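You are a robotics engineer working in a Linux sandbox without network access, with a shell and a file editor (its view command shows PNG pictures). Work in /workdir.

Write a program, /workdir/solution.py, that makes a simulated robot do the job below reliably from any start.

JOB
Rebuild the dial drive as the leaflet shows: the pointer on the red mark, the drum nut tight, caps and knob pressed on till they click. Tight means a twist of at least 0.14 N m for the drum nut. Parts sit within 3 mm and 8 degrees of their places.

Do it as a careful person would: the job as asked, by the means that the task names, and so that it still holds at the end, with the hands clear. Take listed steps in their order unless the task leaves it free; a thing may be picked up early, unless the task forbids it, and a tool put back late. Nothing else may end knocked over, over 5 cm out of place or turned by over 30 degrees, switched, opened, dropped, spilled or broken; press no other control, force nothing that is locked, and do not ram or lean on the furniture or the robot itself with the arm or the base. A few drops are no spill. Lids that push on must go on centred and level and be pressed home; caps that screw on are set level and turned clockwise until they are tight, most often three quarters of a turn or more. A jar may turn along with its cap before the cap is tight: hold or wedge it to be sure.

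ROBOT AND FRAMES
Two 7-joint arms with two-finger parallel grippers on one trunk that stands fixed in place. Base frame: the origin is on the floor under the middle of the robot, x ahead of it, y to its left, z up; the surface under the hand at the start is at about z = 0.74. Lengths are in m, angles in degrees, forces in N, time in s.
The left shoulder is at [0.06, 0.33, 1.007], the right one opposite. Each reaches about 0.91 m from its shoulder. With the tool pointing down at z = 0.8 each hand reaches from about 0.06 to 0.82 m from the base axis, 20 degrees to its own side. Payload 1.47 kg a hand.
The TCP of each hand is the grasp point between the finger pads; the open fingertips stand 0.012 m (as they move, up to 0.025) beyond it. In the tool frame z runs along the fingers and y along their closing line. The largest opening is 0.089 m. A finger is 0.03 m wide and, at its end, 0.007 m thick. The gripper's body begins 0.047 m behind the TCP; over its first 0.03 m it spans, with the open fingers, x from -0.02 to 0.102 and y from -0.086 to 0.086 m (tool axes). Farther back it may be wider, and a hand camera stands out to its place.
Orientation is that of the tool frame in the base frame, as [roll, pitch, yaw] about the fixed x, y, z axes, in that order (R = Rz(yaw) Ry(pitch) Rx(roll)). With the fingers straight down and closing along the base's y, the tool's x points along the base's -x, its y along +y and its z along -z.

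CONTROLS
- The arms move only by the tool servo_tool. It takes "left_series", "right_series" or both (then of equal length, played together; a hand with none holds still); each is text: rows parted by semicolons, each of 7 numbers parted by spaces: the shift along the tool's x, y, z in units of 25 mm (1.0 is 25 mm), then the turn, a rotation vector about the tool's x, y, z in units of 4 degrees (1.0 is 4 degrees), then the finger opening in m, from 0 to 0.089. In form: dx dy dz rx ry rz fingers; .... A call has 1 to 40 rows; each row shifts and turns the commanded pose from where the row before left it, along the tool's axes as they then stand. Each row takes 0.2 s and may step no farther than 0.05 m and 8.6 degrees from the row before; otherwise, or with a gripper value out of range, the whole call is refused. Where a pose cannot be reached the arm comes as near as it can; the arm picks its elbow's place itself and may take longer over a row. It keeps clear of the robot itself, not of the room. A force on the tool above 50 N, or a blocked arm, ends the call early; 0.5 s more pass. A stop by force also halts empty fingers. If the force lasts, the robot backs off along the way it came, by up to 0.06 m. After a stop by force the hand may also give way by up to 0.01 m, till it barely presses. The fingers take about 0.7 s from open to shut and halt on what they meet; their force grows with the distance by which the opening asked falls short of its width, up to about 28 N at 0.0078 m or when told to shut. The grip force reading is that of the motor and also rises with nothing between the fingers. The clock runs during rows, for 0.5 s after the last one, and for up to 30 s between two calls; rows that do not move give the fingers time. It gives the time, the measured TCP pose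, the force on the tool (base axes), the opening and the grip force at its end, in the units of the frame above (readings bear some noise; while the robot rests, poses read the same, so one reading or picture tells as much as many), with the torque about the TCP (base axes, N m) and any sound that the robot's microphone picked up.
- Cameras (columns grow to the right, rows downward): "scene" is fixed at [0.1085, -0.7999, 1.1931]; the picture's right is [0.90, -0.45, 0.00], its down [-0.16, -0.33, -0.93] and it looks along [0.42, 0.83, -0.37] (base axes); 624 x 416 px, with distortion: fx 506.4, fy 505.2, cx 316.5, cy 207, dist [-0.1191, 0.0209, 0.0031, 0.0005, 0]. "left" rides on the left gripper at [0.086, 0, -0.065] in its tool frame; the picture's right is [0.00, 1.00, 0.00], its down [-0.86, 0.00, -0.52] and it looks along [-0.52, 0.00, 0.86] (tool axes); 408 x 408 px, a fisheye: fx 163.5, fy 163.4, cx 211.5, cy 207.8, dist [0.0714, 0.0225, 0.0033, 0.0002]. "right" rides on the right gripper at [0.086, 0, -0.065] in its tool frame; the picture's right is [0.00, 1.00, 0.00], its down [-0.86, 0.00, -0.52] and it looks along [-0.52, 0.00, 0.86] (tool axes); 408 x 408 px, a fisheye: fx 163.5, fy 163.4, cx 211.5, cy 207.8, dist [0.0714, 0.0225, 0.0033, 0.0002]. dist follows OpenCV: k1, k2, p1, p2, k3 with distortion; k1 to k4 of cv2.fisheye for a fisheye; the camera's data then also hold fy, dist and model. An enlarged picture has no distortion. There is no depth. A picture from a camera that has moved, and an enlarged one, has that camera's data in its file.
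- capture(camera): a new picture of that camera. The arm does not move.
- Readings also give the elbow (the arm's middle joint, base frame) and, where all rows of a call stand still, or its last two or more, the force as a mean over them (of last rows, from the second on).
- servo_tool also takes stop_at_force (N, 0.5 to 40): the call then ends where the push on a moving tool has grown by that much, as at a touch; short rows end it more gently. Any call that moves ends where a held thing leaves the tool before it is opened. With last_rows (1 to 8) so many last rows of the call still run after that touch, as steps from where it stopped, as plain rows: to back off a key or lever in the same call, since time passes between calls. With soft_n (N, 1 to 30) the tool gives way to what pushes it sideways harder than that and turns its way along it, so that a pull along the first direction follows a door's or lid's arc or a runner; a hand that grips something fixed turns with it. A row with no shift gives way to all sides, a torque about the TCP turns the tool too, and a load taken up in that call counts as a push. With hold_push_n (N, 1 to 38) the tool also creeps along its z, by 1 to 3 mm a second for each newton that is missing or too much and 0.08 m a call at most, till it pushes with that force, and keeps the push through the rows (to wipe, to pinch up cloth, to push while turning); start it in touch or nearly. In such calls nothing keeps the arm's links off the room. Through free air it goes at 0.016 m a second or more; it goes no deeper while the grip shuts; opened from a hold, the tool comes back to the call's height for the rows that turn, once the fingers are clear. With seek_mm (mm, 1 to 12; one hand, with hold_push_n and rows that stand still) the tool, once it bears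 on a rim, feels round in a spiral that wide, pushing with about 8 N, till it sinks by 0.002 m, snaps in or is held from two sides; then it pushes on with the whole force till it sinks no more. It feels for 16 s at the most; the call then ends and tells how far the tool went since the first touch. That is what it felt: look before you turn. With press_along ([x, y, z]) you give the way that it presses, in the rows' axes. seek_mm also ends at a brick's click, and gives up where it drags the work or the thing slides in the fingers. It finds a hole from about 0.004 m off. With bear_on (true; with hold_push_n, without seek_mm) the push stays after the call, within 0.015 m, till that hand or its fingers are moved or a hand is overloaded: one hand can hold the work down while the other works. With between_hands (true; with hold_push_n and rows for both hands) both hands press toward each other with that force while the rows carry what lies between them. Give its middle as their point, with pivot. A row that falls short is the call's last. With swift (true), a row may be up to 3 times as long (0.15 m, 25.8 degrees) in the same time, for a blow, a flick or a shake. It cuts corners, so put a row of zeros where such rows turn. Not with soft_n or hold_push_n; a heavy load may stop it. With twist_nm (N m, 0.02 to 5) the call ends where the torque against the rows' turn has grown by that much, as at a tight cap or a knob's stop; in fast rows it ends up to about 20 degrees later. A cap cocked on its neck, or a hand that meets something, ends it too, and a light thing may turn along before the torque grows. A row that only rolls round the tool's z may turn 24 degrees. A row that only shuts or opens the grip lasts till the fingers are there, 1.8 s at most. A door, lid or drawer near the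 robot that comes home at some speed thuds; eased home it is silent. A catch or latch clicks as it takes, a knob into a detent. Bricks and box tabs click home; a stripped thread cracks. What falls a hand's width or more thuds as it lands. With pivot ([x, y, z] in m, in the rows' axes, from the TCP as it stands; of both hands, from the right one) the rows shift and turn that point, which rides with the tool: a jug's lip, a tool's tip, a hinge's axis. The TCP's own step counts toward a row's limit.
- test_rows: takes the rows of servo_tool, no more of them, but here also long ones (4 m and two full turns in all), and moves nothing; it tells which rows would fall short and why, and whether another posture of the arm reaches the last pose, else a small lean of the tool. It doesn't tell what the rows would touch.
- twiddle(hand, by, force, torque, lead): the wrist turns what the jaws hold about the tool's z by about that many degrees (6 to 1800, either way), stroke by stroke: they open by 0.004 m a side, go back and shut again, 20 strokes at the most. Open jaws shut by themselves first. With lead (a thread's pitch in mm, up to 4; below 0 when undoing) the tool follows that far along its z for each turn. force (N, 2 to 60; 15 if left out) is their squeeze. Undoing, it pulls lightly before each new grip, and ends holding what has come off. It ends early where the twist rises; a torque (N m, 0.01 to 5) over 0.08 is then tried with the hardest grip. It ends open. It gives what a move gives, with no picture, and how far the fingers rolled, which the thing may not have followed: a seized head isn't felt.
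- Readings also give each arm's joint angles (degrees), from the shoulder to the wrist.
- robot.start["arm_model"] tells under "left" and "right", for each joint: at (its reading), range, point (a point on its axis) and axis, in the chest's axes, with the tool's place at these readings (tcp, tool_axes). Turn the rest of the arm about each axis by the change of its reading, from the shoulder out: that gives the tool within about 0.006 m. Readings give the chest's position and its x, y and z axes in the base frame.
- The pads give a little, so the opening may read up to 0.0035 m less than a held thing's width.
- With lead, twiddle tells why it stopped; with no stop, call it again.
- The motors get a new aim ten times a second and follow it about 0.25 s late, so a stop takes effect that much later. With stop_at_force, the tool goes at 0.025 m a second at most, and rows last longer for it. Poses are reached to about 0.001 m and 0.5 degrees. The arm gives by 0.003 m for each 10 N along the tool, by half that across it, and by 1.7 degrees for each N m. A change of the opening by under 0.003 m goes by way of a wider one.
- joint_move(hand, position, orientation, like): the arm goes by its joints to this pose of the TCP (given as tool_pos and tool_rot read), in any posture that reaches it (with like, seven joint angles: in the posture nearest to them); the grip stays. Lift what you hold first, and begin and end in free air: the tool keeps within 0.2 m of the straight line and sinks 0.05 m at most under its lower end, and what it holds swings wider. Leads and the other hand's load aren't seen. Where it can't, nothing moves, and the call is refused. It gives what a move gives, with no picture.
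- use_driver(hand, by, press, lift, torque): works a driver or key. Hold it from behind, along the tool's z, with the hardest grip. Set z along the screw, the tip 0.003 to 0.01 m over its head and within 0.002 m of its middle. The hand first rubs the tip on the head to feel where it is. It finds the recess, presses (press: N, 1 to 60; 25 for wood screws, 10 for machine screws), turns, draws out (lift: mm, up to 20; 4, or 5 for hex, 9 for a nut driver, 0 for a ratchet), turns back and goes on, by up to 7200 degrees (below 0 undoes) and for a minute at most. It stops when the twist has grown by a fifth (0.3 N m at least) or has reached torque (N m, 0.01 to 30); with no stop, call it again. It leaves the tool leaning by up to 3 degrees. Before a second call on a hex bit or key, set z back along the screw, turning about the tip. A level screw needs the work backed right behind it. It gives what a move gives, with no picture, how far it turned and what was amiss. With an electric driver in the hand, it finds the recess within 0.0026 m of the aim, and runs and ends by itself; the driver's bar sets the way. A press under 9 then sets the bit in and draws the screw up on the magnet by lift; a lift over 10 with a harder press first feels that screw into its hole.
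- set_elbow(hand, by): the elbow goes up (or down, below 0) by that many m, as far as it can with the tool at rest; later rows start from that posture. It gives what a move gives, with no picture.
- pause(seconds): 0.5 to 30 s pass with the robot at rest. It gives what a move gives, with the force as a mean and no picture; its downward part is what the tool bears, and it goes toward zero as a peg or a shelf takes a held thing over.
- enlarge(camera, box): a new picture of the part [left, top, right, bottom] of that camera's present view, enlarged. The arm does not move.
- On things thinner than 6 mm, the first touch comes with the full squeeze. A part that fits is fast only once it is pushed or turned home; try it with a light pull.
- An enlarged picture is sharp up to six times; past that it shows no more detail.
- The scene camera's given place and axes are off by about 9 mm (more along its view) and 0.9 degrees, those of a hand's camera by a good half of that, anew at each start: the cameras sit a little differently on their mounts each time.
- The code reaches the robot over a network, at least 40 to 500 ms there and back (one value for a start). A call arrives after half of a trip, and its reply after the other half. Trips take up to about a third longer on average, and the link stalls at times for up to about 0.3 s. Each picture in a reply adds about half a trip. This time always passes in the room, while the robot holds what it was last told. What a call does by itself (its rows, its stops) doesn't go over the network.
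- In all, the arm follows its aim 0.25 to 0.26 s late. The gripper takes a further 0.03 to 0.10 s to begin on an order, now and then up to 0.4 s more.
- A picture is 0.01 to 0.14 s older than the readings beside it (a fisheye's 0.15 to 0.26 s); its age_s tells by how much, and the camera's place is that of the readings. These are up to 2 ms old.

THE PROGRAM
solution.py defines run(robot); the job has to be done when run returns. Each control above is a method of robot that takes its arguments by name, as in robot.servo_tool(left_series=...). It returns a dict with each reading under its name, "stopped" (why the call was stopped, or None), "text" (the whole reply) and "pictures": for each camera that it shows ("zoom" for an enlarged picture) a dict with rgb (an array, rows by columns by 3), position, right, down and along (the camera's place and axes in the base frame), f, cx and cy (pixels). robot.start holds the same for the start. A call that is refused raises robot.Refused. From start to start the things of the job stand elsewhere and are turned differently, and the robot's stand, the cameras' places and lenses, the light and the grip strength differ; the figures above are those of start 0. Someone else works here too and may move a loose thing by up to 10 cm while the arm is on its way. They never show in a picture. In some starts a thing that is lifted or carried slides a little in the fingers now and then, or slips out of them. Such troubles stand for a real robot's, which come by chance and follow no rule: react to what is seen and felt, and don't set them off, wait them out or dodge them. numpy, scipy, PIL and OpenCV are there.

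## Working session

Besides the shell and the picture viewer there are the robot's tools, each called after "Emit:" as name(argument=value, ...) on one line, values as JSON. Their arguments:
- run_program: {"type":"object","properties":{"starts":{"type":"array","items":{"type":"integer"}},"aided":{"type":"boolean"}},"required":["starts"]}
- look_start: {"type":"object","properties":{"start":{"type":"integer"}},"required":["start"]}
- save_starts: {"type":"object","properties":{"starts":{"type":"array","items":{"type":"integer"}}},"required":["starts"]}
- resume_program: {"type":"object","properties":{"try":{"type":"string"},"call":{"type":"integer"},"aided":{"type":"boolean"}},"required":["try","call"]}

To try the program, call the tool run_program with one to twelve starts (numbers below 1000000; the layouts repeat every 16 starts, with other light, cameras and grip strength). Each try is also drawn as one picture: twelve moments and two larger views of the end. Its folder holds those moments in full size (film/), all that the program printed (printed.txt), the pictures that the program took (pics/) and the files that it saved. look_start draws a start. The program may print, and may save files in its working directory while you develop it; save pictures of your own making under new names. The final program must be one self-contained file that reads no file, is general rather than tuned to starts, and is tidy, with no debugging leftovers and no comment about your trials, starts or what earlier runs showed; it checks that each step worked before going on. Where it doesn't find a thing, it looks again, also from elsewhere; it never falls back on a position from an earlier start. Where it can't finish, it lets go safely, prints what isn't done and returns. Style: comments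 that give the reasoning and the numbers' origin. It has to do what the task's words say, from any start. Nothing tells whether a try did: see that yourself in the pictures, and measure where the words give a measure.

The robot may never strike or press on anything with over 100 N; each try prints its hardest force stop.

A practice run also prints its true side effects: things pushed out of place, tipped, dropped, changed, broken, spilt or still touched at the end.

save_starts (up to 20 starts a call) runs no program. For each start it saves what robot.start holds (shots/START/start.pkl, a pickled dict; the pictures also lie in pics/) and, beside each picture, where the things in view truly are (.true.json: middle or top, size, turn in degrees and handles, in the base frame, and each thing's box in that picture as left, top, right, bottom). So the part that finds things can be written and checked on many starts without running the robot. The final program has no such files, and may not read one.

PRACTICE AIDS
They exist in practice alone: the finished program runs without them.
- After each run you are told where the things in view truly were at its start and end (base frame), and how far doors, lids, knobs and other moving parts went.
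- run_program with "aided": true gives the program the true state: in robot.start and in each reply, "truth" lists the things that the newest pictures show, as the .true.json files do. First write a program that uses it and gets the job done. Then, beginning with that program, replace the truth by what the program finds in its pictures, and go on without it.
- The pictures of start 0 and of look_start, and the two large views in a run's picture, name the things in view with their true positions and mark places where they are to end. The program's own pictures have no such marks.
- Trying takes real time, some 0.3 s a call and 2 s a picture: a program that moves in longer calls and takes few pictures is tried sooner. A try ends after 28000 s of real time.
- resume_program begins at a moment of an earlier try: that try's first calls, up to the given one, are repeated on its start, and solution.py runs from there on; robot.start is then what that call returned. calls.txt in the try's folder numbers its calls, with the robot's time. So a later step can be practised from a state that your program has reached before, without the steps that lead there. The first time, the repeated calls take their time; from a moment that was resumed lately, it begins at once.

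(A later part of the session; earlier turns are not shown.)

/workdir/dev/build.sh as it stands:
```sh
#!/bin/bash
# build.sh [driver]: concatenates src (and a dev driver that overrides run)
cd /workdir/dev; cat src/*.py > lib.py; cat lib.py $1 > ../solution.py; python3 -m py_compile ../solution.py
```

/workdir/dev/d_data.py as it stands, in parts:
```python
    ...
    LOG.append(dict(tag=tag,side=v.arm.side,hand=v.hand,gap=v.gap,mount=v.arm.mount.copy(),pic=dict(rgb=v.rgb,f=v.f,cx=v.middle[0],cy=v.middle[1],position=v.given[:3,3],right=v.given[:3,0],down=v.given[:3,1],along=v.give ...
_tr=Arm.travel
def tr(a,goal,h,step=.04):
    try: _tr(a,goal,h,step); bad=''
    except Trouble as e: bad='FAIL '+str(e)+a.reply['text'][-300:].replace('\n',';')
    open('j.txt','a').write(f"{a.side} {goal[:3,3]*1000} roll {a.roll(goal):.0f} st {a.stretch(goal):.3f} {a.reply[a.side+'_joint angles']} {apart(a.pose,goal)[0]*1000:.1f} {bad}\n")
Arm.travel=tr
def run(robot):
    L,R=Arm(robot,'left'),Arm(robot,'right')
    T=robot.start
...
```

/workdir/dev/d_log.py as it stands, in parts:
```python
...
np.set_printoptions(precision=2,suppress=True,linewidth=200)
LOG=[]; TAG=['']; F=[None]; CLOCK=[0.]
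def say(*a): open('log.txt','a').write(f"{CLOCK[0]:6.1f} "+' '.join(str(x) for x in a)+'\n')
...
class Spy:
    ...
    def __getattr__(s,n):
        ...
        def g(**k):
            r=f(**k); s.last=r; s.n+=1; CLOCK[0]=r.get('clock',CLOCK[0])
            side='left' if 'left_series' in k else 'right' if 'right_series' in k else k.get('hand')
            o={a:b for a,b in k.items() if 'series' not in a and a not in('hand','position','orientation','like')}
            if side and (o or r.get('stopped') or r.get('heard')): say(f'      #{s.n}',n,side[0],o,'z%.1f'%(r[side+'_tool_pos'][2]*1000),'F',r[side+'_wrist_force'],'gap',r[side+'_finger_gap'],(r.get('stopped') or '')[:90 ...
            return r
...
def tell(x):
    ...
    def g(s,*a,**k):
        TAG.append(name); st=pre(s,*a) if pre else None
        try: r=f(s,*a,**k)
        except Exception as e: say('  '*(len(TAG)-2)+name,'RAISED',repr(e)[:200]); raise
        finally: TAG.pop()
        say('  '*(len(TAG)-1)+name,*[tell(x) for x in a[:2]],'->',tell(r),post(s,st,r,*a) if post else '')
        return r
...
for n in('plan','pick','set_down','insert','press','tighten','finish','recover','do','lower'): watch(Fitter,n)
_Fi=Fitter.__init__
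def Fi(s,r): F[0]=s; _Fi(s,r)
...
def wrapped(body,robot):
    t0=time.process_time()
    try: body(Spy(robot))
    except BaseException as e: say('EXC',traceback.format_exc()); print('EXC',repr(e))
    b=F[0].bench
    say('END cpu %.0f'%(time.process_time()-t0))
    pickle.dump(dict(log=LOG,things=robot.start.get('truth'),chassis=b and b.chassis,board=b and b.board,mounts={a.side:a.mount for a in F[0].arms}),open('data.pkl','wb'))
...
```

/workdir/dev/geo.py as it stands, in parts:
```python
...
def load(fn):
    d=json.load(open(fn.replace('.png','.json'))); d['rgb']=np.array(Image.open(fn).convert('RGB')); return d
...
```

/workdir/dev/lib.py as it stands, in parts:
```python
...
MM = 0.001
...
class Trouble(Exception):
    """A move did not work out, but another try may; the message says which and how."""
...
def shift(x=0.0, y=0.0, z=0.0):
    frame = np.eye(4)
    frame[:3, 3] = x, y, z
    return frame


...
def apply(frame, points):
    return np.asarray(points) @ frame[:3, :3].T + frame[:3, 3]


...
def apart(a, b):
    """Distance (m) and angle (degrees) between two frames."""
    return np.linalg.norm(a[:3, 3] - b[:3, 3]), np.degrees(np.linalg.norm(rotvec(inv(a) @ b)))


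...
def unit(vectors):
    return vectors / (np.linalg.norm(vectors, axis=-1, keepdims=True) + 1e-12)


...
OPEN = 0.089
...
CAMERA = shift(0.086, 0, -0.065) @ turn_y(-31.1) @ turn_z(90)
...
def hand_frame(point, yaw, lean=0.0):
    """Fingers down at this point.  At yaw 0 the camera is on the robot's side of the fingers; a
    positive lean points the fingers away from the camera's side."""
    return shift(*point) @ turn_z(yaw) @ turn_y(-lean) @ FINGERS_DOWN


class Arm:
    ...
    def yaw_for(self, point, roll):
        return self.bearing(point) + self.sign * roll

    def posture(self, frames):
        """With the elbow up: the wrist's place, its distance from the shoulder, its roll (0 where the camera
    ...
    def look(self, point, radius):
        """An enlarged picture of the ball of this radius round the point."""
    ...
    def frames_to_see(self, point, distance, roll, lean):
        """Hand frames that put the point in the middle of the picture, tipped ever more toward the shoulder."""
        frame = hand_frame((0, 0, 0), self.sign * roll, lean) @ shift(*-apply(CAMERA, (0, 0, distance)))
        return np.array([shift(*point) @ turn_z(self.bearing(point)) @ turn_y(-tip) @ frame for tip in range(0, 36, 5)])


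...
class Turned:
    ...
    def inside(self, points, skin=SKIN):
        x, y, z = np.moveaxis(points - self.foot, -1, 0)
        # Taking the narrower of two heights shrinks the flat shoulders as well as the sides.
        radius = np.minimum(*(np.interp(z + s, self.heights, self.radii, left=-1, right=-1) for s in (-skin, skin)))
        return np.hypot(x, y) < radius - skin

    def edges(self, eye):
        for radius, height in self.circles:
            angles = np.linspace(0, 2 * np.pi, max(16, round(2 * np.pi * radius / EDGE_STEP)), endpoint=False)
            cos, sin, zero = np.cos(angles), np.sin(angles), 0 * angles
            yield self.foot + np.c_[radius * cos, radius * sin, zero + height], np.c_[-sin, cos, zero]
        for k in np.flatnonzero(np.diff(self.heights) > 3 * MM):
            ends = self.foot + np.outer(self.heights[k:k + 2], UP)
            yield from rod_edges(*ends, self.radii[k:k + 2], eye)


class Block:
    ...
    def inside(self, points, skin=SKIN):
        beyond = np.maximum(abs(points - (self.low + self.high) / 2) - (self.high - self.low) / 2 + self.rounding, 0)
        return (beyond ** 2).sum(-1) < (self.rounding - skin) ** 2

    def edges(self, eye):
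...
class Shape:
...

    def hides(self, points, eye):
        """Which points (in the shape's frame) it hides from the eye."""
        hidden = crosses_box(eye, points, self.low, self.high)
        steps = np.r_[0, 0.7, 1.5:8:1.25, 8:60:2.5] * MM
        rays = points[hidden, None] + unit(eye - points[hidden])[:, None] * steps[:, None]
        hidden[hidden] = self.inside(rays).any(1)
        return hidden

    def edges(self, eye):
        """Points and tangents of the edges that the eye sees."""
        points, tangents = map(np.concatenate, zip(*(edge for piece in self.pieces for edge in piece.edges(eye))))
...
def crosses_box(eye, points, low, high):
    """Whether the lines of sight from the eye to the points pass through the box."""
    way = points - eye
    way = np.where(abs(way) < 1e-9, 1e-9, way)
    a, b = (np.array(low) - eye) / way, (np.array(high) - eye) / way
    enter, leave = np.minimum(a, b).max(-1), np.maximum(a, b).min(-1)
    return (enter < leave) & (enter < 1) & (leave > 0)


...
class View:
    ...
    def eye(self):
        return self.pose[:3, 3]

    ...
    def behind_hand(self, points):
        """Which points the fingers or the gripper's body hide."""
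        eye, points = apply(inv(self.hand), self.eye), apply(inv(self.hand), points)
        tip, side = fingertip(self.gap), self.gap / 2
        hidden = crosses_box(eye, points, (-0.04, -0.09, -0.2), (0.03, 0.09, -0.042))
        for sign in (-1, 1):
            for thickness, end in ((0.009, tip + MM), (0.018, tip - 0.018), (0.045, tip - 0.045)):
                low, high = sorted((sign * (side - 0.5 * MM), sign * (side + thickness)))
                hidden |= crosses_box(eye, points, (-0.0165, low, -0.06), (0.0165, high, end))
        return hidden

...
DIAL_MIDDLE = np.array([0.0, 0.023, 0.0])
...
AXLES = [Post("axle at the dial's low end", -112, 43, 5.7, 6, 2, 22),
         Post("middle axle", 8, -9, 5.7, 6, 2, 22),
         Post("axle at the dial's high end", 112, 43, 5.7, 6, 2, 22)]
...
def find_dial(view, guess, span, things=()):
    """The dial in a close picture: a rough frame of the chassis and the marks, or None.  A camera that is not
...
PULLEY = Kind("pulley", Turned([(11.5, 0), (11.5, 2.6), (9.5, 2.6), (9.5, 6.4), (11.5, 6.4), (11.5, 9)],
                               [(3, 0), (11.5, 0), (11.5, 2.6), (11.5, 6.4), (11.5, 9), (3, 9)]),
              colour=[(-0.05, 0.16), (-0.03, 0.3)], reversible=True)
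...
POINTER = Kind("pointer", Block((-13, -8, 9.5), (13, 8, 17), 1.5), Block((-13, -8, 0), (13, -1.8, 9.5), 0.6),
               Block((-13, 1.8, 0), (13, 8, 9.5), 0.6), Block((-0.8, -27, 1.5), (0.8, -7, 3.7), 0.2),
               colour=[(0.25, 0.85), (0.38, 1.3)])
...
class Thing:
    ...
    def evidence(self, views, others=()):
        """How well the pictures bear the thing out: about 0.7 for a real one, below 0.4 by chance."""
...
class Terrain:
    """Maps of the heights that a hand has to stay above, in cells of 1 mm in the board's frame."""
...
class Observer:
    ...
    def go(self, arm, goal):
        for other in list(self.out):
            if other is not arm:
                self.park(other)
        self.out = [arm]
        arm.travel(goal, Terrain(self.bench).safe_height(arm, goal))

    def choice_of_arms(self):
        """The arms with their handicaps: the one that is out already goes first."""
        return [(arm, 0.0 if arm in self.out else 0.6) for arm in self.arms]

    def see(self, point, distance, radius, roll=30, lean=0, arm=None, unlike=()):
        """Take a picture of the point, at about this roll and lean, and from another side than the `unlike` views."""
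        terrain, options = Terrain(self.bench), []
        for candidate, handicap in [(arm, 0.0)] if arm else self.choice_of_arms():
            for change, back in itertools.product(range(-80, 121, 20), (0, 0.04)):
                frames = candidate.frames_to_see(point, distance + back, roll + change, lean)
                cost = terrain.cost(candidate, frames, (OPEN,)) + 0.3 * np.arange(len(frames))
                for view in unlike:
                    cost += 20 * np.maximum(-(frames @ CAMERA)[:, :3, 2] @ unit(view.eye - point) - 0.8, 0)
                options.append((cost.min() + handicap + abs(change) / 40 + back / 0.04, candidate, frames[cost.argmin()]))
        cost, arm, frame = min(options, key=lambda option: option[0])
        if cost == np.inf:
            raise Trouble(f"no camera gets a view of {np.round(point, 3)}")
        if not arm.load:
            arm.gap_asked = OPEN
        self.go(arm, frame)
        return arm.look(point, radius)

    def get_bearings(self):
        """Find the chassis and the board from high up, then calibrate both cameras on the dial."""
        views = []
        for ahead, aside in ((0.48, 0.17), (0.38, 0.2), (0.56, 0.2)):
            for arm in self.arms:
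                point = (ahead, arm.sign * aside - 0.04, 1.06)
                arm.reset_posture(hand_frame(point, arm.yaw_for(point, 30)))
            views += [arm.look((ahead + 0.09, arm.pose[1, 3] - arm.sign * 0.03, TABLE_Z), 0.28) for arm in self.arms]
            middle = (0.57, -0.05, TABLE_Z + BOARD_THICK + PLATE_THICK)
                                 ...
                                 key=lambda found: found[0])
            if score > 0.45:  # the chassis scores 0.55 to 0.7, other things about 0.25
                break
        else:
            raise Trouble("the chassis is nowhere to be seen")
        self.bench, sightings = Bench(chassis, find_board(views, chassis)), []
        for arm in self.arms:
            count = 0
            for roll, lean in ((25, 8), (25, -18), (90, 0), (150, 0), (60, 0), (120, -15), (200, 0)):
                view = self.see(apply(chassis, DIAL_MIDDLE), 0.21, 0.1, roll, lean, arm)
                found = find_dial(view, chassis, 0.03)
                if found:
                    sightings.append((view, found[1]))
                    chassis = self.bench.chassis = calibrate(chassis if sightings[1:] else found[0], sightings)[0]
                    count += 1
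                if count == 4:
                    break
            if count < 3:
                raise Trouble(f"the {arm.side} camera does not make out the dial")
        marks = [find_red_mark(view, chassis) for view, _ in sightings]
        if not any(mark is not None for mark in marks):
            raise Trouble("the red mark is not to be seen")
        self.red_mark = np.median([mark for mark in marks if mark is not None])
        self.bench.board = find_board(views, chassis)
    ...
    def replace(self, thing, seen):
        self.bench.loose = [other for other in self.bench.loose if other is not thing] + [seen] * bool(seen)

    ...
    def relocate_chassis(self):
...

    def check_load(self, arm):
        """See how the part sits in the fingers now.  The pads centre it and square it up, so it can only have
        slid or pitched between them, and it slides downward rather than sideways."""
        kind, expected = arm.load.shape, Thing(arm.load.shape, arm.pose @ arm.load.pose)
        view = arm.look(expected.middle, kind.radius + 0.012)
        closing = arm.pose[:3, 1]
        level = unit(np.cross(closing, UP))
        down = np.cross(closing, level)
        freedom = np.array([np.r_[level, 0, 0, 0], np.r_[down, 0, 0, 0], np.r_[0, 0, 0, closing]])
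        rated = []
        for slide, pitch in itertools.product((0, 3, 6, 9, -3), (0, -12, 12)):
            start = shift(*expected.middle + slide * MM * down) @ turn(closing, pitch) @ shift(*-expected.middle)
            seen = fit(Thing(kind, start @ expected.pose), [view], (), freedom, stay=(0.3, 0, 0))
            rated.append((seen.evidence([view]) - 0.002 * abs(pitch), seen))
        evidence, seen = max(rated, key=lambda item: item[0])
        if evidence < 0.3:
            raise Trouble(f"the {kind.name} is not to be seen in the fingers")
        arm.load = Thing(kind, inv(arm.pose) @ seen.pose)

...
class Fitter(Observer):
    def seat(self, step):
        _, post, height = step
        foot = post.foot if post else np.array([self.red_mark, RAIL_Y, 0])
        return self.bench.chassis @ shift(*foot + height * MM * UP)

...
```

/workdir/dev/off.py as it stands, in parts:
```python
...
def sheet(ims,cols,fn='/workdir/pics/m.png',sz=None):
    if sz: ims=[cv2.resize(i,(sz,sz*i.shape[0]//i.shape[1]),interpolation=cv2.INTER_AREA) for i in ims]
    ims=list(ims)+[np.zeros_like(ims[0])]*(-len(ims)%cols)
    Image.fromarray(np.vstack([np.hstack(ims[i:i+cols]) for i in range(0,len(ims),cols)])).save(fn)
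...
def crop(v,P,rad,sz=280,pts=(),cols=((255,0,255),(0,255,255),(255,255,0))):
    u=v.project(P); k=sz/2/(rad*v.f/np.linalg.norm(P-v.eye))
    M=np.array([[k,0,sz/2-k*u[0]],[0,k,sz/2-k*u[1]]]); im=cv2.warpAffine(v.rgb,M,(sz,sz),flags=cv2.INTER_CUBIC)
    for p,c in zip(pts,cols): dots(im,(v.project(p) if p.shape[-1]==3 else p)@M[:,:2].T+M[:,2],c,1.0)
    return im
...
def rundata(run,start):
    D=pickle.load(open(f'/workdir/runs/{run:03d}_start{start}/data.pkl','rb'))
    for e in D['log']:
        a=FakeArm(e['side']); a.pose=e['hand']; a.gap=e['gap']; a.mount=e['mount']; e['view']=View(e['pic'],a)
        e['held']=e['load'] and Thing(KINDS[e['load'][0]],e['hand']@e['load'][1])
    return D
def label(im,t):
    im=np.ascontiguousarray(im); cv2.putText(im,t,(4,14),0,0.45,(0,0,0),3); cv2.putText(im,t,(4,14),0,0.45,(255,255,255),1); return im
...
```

```bash
cd /workdir/dev; python3 - <<'E'
import re
p='src/80_job.py'; s=open(p).read()
old=s[s.index("    def see(self"):s.index("    def get_bearings")]
new='''    def face(self, point, distance, roll=30, lean=0, arm=None, unlike=()):
        """Aim a camera at the point, at about this roll and lean, and from another side than the `unlike` views."""
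        terrain, options = Terrain(self.bench), []
        for candidate, handicap in [(arm, 0.0)] if arm else self.choice_of_arms():
            for change, back in itertools.product(range(-80, 121, 20), (0, 0.04)):
                frames = candidate.frames_to_see(point, distance + back, roll + change, lean)
                cost = terrain.cost(candidate, frames, (OPEN,)) + 0.3 * np.arange(len(frames))
                for view in unlike:
                    cost += 20 * np.maximum(-(frames @ CAMERA)[:, :3, 2] @ unit(view.eye - point) - 0.8, 0)
                cost += handicap + abs(change) / 40 + back / 0.04
                options.append((cost.min(), candidate, frames[cost.argmin()]))
        cost, arm, frame = min(options, key=lambda option: option[0])
        if cost == np.inf:
            raise Trouble(f"no camera gets a view of {np.round(point, 3)}")
        if not arm.load:
            arm.gap_asked = OPEN
        self.go(arm, frame)
        return arm

    def see(self, point, distance, radius, *how, **more):
        return self.face(point, distance, *how, **more).look(point, radius)

'''
s=s.replace(old,new)
old=s[s.index("            for roll, lean in ((25, 8)"):s.index("                found = find_dial(view, chassis, 0.03)")]
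new='''            for roll, lean, along in ((25, 8, 0), (30, -30, 1), (90, 0, -1), (150, -8, 1), (60, -15, -1), (120, -15, 0),
                                      (200, 0, 0), (45, 0, 1)):
                # Without a shift along the dial, a turn of the camera would pass for one of the chassis.
                self.face(apply(chassis, DIAL_MIDDLE + (0.08 * along, 0, 0)), 0.21, roll, lean, arm)
                view = arm.look(apply(chassis, DIAL_MIDDLE), 0.1)
'''
s=s.replace(old,new).replace("if count == 4:","if count == 5:")
open(p,'w').write(s)
p='src/25_shapes.py'; s=open(p).read()
old=s[s.index("    def hides(self"):s.index("    def edges(self, eye):\n        \"\"\"Points and tangents of the edges that the eye")]
new='''    def hides(self, points, eye):
        """Which points (in the shape's frame) it hides from the eye."""
        hidden, share = crosses_box(eye, points, self.low, self.high)
        steps = np.r_[0, 0.7, 1.5:8:1.25, 8:60:2.5] * MM
        ways = eye - points[hidden]
        rays = (eye - ways * share[hidden, None])[:, None] + unit(ways)[:, None] * steps[:, None]
        hidden[hidden] = self.inside(rays).any(1)
        return hidden

'''
s=s.replace(old,new)
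s=s.replace('''    """Whether the lines of sight from the eye to the points pass through the box."""''','''    """Whether the lines of sight from the eye to the points pass through the box, and at what share of their
    length they are last in it."""''')
s=s.replace("return (enter < leave) & (enter < 1) & (leave > 0)","return (enter < leave) & (enter < 1) & (leave > 0), np.minimum(leave, 1)")
open(p,'w').write(s)
p='src/30_view.py'; s=open(p).read()
s=s.replace("(0.03, 0.09, -0.042))","(0.03, 0.09, -0.042))[0]").replace("(0.0165, high, end))","(0.0165, high, end))[0]")
open(p,'w').write(s)
E
cat > d_reach.py <<'E'
def body(robot):
    f=Fitter(robot); f.get_bearings()
    rng=np.random.default_rng(int(abs(f.bench.chassis[0,3])*1e6)); T=Terrain(f.bench); R=[]
    for n in range(64):
        arm=f.arms[(n//16+1)%2]
        while True:
            p=apply(f.bench.board,(rng.uniform(-.2,.17),rng.uniform(-.28,.28),0))
            roll=rng.uniform(10,110) if rng.random()<.7 else rng.uniform(10,350)
            if rng.random()<.35: g=arm.frames_to_see(p,rng.choice([.17,.21,.29,.36]),roll,-10)[rng.integers(3)]
            else: g=hand_frame(p+(0,0,rng.uniform(.1,.13)),arm.yaw_for(p,roll),0 if rng.random()<.6 else rng.uniform(-60,25))
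            if T.cost(arm,g[None],(OPEN,))[0]<3: break
        a0=arm.aim; j0=arm.reply[arm.side+'_joint angles']; ok=True
        try: f.go(arm,g)
        except Trouble as e: ok=False
        j=arm.reply[arm.side+'_joint angles']
        R.append(dict(side=arm.side,a0=a0,goal=g,pose=arm.pose,ok=ok,j0=j0,j=j,elbow=arm.reply[arm.side+'_elbow'],texts=list(TEXTS[-2:])))
        say(arm.side[0],'ok' if ok else 'FAIL',tell(g),'post',[round(float(x),3) for x in arm.posture(g)[1:]],'off %.1f %.1f'%(apart(g,arm.pose)[0]*1000,apart(g,arm.pose)[1]),j)
    pickle.dump((R,robot.start['arm_model']),open('reach.pkl','wb'))
def run(robot): wrapped(body,robot)
E
python3 - <<'E'
p='/workdir/dev/d_log.py'; s=open(p).read()
s=s.replace("LOG=[]; TAG","TEXTS=[]; LOG=[]; TAG").replace("r=f(**k); s.last=r;","r=f(**k); TEXTS.append((k,r.get('text'))); s.last=r;")
open(p,'w').write(s)
E
sed -i 's#cat lib.py $1#cat lib.py "$@"#' build.sh; ./build.sh d_log.py d_reach.py
```

```text
(no output)
```

Emit:
run_program(starts=[38,39,36], aided=true)

```text
start 38: the program ran to its end; ended at 324 s after 106 calls; force stops 0; side effects: none; picture: runs/015_start38/film.png
truly, at the start (base frame, m): dial drive chassis middle [0.52, -0.009, 0.781], turned -92.0 degrees; nylon pulley middle [0.414, -0.031, 0.755], turned -104.0 degrees; nylon pulley middle [0.319, -0.078, 0.755], turned -136.0 degrees; nylon pulley middle [0.617, 0.255, 0.755], turned -141.0 degrees; cord drum middle [0.384, -0.226, 0.761], turned -101.0 degrees; zinc flywheel middle [0.56, -0.191, 0.758], turned 174.0 degrees; orange pointer middle [0.323, 0.005, 0.759], turned -164.0 degrees; red axle cap middle [0.354, 0.197, 0.757], turned 162.0 degrees; red axle cap middle [0.641, 0.103, 0.757],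 turned 118.0 degrees; red axle cap middle [0.503, 0.229, 0.757], turned 107.0 degrees; drum nut middle [0.388, -0.134, 0.757], turned 94.0 degrees; black drive knob middle [0.617, -0.022, 0.761], turned -105.0 degrees; blue t-shirt middle [0.523, 0.438, 0.788]; wash basket middle [0.5, 0.43, 0.765], turned 180.0 degrees; green job board middle [0.484, -0.008, 0.745], turned -92.0 degrees; yellow duster middle [0.784, 0.393, 0.758]
truly, at the end (base frame, m): dial drive chassis middle [0.52, -0.009, 0.781], turned -92.0 degrees; nylon pulley middle [0.414, -0.031, 0.755], turned -104.0 degrees; nylon pulley middle [0.319, -0.078, 0.755], turned -136.0 degrees; nylon pulley middle [0.617, 0.255, 0.755], turned -141.0 degrees; cord drum middle [0.384, -0.226, 0.761], turned -101.0 degrees; zinc flywheel middle [0.56, -0.191, 0.758], turned 174.0 degrees; orange pointer middle [0.323, 0.005, 0.759], turned -164.0 degrees; red axle cap middle [0.354, 0.197, 0.757], turned 162.0 degrees; red axle cap middle [0.641, 0.103, 0.757], turned 118.0 degrees; red axle cap middle [0.503, 0.229, 0.757], turned 107.0 degrees; drum nut middle [0.388, -0.134, 0.757], turned 94.0 degrees; black drive knob middle [0.617, -0.022, 0.761], turned -105.0 degrees; folded blue t-shirt middle [0.484, -0.464, 0.769], turned -89.0 degrees; green job board middle [0.484, -0.008, 0.745], turned -92.0 degrees; folded blue t-shirt middle [0.501, -0.459, 0.749], turned -91.0 degrees; screening can middle [0.47, -0.69, 0.796], turned -90.0 degrees

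start 39: the program ran to its end; ended at 291 s after 106 calls; force stops 0; side effects: none; picture: runs/015_start39/film.png
truly, at the start (base frame, m): dial drive chassis middle [0.533, -0.158, 0.781], turned -91.0 degrees; nylon pulley middle [0.496, 0.024, 0.755], turned 142.0 degrees; nylon pulley middle [0.531, 0.108, 0.755], turned 143.0 degrees; nylon pulley middle [0.624, -0.165, 0.755], turned 180.0 degrees; cord drum middle [0.529, -0.348, 0.761], turned -165.0 degrees; zinc flywheel middle [0.376, -0.268, 0.758], turned -176.0 degrees; orange pointer middle [0.424, -0.358, 0.759], turned 161.0 degrees; red axle cap middle [0.447, -0.102, 0.757], turned 13.0 degrees; red axle cap middle [0.373, -0.038, 0.757], turned -55.0 degrees; red axle cap middle [0.58, 0.055, 0.757], turned 177.0 degrees; drum nut middle [0.297, -0.232, 0.746], turned 118.0 degrees; black drive knob middle [0.623, -0.297, 0.761], turned 78.0 degrees; green job board middle [0.497, -0.157, 0.745], turned -91.0 degrees; folded blue t-shirt middle [0.484, -0.614, 0.769], turned -89.0 degrees; folded blue t-shirt middle [0.501, -0.609, 0.749], turned -91.0 degrees; blue t-shirt middle [0.522, 0.288, 0.788]
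truly, at the end (base frame, m): dial drive chassis middle [0.533, -0.158, 0.781], turned -91.0 degrees; nylon pulley middle [0.496, 0.024, 0.755], turned 142.0 degrees; nylon pulley middle [0.531, 0.108, 0.755], turned 143.0 degrees; nylon pulley middle [0.624, -0.165, 0.755], turned 180.0 degrees; cord drum middle [0.529, -0.348, 0.761], turned -165.0 degrees; zinc flywheel middle [0.376, -0.268, 0.758], turned -176.0 degrees; orange pointer middle [0.424, -0.358, 0.759], turned 161.0 degrees; red axle cap middle [0.447, -0.102, 0.757], turned 13.0 degrees; red axle cap middle [0.373, -0.038, 0.757], turned -55.0 degrees; red axle cap middle [0.58, 0.055, 0.757], turned 177.0 degrees; drum nut middle [0.297, -0.232, 0.746], turned 118.0 degrees; black drive knob middle [0.623, -0.297, 0.761], turned 78.0 degrees; green job board middle [0.497, -0.157, 0.745], turned -91.0 degrees; dial drive leaflet middle [0.842, -0.164, 0.873], turned -86.0 degrees; folded blue t-shirt middle [0.484, -0.614, 0.769], turned -89.0 degrees; yellow duster middle [0.784, 0.244, 0.758]

start 36: the program ran to its end; ended at 17 s after 12 calls; force stops 0; side effects: none; picture: runs/015_start36/film.png
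truly, at the start (base frame, m): dial drive chassis middle [0.671, -0.115, 0.781], turned -90.0 degrees; nylon pulley middle [0.473, -0.091, 0.755], turned -62.0 degrees; nylon pulley middle [0.572, -0.168, 0.755], turned -6.0 degrees; nylon pulley middle [0.58, -0.059, 0.755], turned 106.0 degrees; cord drum middle [0.793, -0.178, 0.761], turned -166.0 degrees; zinc flywheel middle [0.676, -0.346, 0.758], turned -16.0 degrees; orange pointer middle [0.609, -0.292, 0.759], turned 23.0 degrees; red axle cap middle [0.512, 0.129, 0.757], turned 68.0 degrees; red axle cap middle [0.731, 0.096, 0.757], turned 31.0 degrees; red axle cap middle [0.667, 0.14, 0.757], turned -140.0 degrees; drum nut middle [0.439, 0.063, 0.746], turned -121.0 degrees; black drive knob middle [0.552, -0.354, 0.761], turned 32.0 degrees; blue t-shirt middle [0.672, 0.338, 0.788]; green job board middle [0.635, -0.115, 0.745], turned -90.0 degrees; wash basket middle [0.65, 0.33, 0.765], turned -180.0 degrees
truly, at the end (base frame, m): dial drive chassis middle [0.671, -0.115, 0.781], turned -90.0 degrees; nylon pulley middle [0.473, -0.091, 0.755], turned -62.0 degrees; nylon pulley middle [0.572, -0.168, 0.755], turned -6.0 degrees; nylon pulley middle [0.58, -0.059, 0.755], turned 106.0 degrees; cord drum middle [0.793, -0.178, 0.761], turned -166.0 degrees; zinc flywheel middle [0.676, -0.346, 0.758], turned -16.0 degrees; orange pointer middle [0.609, -0.292, 0.759], turned 23.0 degrees; red axle cap middle [0.512, 0.129, 0.757], turned 68.0 degrees; red axle cap middle [0.731, 0.096, 0.757], turned 31.0 degrees; red axle cap middle [0.667, 0.14, 0.757], turned -140.0 degrees; drum nut middle [0.439, 0.063, 0.746], turned -121.0 degrees; black drive knob middle [0.552, -0.354, 0.761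], turned 32.0 degrees; green job board middle [0.635, -0.115, 0.745], turned -90.0 degrees; dial drive leaflet middle [0.984, -0.091, 0.873], turned -96.0 degrees; folded blue t-shirt middle [0.634, -0.564, 0.769], turned -89.0 degrees; folded blue t-shirt middle [0.651, -0.559, 0.749], turned -91.0 degrees
EXC Trouble('the left arm did not get to [ 0.67 -0.16  0.89] (out of reach)')
```

```bash
cd /workdir; for s in 38 39; do grep -B1 -E "FAIL|get_bear" runs/015_start$s/log.txt | cut -c1-200; done; cd dev; cat > t28.py <<'E'
from off import *
for s in(38,39):
    R,M=pickle.load(open(f'/workdir/runs/015_start{s}/reach.pkl','rb'))
    n=0
    for r in R:
        if not r['ok'] and n<2:
            n+=1
            for k,t in r['texts'][:1]: print(t[:900])
print(M['left']['range'],M['right']['range'])
E
python3 t28.py
```

```text
  65.6 get_bearings -> None ch [520.1  -9.7 771.6] -92.2 mark -56.1 [array([-1.7,  4.8,  3.8]), array([ 4.1,  2.8, -1.4])]
  60.4 get_bearings -> None ch [ 532.9 -157.4  771.2] -91.0 mark -56.0 [array([  1.4,   3.8, -10.6]), array([-2.7, -5.6, -2.3])]
[[-175.0, 175.0], [-116.0, 118.0], [-175.0, 175.0], [-3.0, 181.0], [-175.0, 175.0], [-95.0, 178.0], [-175.0, 175.0]] [[-175.0, 175.0], [-116.0, 118.0], [-175.0, 175.0], [-3.0, 181.0], [-175.0, 175.0], [-95.0, 178.0], [-175.0, 175.0]]
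```

```bash
cd /workdir/dev; python3 - <<'E'
p='d_log.py'; s=open(p).read()
s=s.replace("_Fi=Fitter.__init__",'''_tr=Arm.travel
def tr(a,g,h):
    a0=a.aim; j0=a.reply[a.side+'_joint angles']; n=len(TEXTS)
    try: _tr(a,g,h)
    except Trouble:
        say('TRAVEL',tell(a0),tell(g),'h%.3f'%h,'got',tell(a.pose),'ang %.1f'%apart(g,a.pose)[1],'post',[[round(float(x),3) for x in a.posture(q)[1:]] for q in(a0,g)],j0,a.reply[a.side+'_joint angles'],[t[:300] for k,t in TEXTS[n:n+1]]); raise
Arm.travel=tr
_Fi=Fitter.__init__''')
open(p,'w').write(s)
E
cat > d_b.py <<'E'
def body(robot):
    f=Fitter(robot); f.get_bearings()
    for arm in f.arms[::-1]:
      f.go(arm,arm.frames_to_see(f.bench.chassis[:3,3],.25,30,0)[2])
      for k in range(2):
        try:
            f.relocate_chassis(); f.see(f.seat((PULLEY,AXLES[2],6))[:3,3],.17,.04)
        except Trouble as e: say(e)
def run(robot): wrapped(body,robot)
E
./build.sh d_log.py d_b.py
```

```text
(no output)
```

Emit:
run_program(starts=[38,36])

```text
start 38: the program ran to its end; ended at 120 s after 78 calls; force stops 0; side effects: none; picture: runs/016_start38/film.png
truly, at the start (base frame, m): dial drive chassis middle [0.52, -0.009, 0.781], turned -92.0 degrees; nylon pulley middle [0.414, -0.031, 0.755], turned -104.0 degrees; nylon pulley middle [0.319, -0.078, 0.755], turned -136.0 degrees; nylon pulley middle [0.617, 0.255, 0.755], turned -141.0 degrees; cord drum middle [0.384, -0.226, 0.761], turned -101.0 degrees; zinc flywheel middle [0.56, -0.191, 0.758], turned 174.0 degrees; orange pointer middle [0.323, 0.005, 0.759], turned -164.0 degrees; red axle cap middle [0.354, 0.197, 0.757], turned 162.0 degrees; red axle cap middle [0.641, 0.103, 0.757], turned 118.0 degrees; red axle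 cap middle [0.503, 0.229, 0.757], turned 107.0 degrees; drum nut middle [0.388, -0.134, 0.757], turned 94.0 degrees; black drive knob middle [0.617, -0.022, 0.761], turned -105.0 degrees; blue t-shirt middle [0.523, 0.438, 0.788]; wash basket middle [0.5, 0.43, 0.765], turned 180.0 degrees; green job board middle [0.484, -0.008, 0.745], turned -92.0 degrees; yellow duster middle [0.784, 0.393, 0.758]
truly, at the end (base frame, m): dial drive chassis middle [0.52, -0.009, 0.781], turned -92.0 degrees; nylon pulley middle [0.414, -0.031, 0.755], turned -104.0 degrees; nylon pulley middle [0.319, -0.078, 0.755], turned -136.0 degrees; nylon pulley middle [0.617, 0.255, 0.755], turned -141.0 degrees; cord drum middle [0.384, -0.226, 0.761], turned -101.0 degrees; zinc flywheel middle [0.56, -0.191, 0.758], turned 174.0 degrees; orange pointer middle [0.323, 0.005, 0.759], turned -164.0 degrees; red axle cap middle [0.354, 0.197, 0.757], turned 162.0 degrees; red axle cap middle [0.641, 0.103, 0.757], turned 118.0 degrees; red axle cap middle [0.503, 0.229, 0.757], turned 107.0 degrees; drum nut middle [0.388, -0.134, 0.757], turned 94.0 degrees; black drive knob middle [0.617, -0.022, 0.761], turned -105.0 degrees; green job board middle [0.484, -0.008, 0.745], turned -92.0 degrees; dial drive leaflet middle [0.816, -0.006, 0.873], turned -99.0 degrees; folded blue t-shirt middle [0.484, -0.464, 0.769], turned -89.0 degrees; folded blue t-shirt middle [0.501, -0.459, 0.749], turned -91.0 degrees

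start 36: the program ran to its end; ended at 17 s after 12 calls; force stops 0; side effects: none; picture: runs/016_start36/film.png
truly, at the start (base frame, m): dial drive chassis middle [0.671, -0.115, 0.781], turned -90.0 degrees; nylon pulley middle [0.473, -0.091, 0.755], turned -62.0 degrees; nylon pulley middle [0.572, -0.168, 0.755], turned -6.0 degrees; nylon pulley middle [0.58, -0.059, 0.755], turned 106.0 degrees; cord drum middle [0.793, -0.178, 0.761], turned -166.0 degrees; zinc flywheel middle [0.676, -0.346, 0.758], turned -16.0 degrees; orange pointer middle [0.609, -0.292, 0.759], turned 23.0 degrees; red axle cap middle [0.512, 0.129, 0.757], turned 68.0 degrees; red axle cap middle [0.731, 0.096, 0.757], turned 31.0 degrees; red axle cap middle [0.667, 0.14, 0.757], turned -140.0 degrees; drum nut middle [0.439, 0.063, 0.746], turned -121.0 degrees; black drive knob middle [0.552, -0.354, 0.761], turned 32.0 degrees; blue t-shirt middle [0.672, 0.338, 0.788]; green job board middle [0.635, -0.115, 0.745], turned -90.0 degrees; wash basket middle [0.65, 0.33, 0.765], turned -180.0 degrees
truly, at the end (base frame, m): dial drive chassis middle [0.671, -0.115, 0.781], turned -90.0 degrees; nylon pulley middle [0.473, -0.091, 0.755], turned -62.0 degrees; nylon pulley middle [0.572, -0.168, 0.755], turned -6.0 degrees; nylon pulley middle [0.58, -0.059, 0.755], turned 106.0 degrees; cord drum middle [0.793, -0.178, 0.761], turned -166.0 degrees; zinc flywheel middle [0.676, -0.346, 0.758], turned -16.0 degrees; orange pointer middle [0.609, -0.292, 0.759], turned 23.0 degrees; red axle cap middle [0.512, 0.129, 0.757], turned 68.0 degrees; red axle cap middle [0.731, 0.096, 0.757], turned 31.0 degrees; red axle cap middle [0.667, 0.14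, 0.757], turned -140.0 degrees; drum nut middle [0.439, 0.063, 0.746], turned -121.0 degrees; black drive knob middle [0.552, -0.354, 0.761], turned 32.0 degrees; green job board middle [0.635, -0.115, 0.745], turned -90.0 degrees; dial drive leaflet middle [0.984, -0.091, 0.873], turned -96.0 degrees; folded blue t-shirt middle [0.634, -0.564, 0.769], turned -89.0 degrees; folded blue t-shirt middle [0.651, -0.559, 0.749], turned -91.0 degrees
EXC Trouble('the left arm did not get to [ 0.67 -0.16  0.89] (out of reach)')
```

```bash
cd /workdir; grep -h TRAVEL runs/016*/log.txt
```

```text
  16.8 TRAVEL [644.  -96.8 873.9] [ 669.3 -158.8  885.1] h0.850 got [ 649.4 -112.   876.1] ang 93.0 post [[0.584, 29.695, 57.39], [0.597, 131.625, 46.143]] [42.4, 43.9, -7.7, 75.0, 1.5, 44.1, -152.8] [38.3, 74.6, -8.9, 14.9, 7.5, 85.2, -122.5] ['clock: 15.7\nleft_tool_pos: [0.6496, -0.1121, 0.8768]\nleft_tool_rot: [-176.0, 3.9, -158.4]\nleft_wrist_force: [-0.7, -0.5, 0.5]\nleft_torque: [-0.01, 0.03, -0.01]\nleft_finger_gap: 0.0889\nleft_gripper_force: 0.1\nleft_joint angles: [38.3, 74.7, -8.9, 14.7, 7.5, 85.3, -122.5]\nleft_elbow: [0.2978, 0.1526, ']
```

```bash
cd /workdir/dev; cat > t29.py <<'E'
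from off import *
ims=[]
D=rundata(14,36)
E=[e for e in D['log'] if e['tag']=='check_load' and e['load'][0]=='cap'][:3]
D=rundata(14,39)
E+=[e for e in D['log'] if e['tag']=='check_load' and e['load'][0]=='cap'][:1]
E+=[e for e in D['log'] if e['tag']=='check_load' and e['load'][0]=='pointer'][:1]
E+=[e for e in D['log'] if e['tag']=='check_load' and e['load'][0]=='pulley'][:1]
for e in E:
    v=e['view']; ims.append(label(crop(v,e['held'].middle,e['held'].shape.radius*2,300,[e['held'].edges(v,())[0]]),'%.2f'%e['held'].evidence([v])))
E=[e for e in D['log'] if e['tag']=='finish' and 480<e['t']<510]
for e in E:
    v=e['view']; th=Thing(POINTER,e['chassis']@shift(-.056,.043,.0025)); ims.append(label(crop(v,th.middle,.035,300,[th.edges(v,())[0]]),'%.2f'%th.evidence([v])))
sheet(ims,4)
E
python3 t29.py
```

```text
(no output)
```

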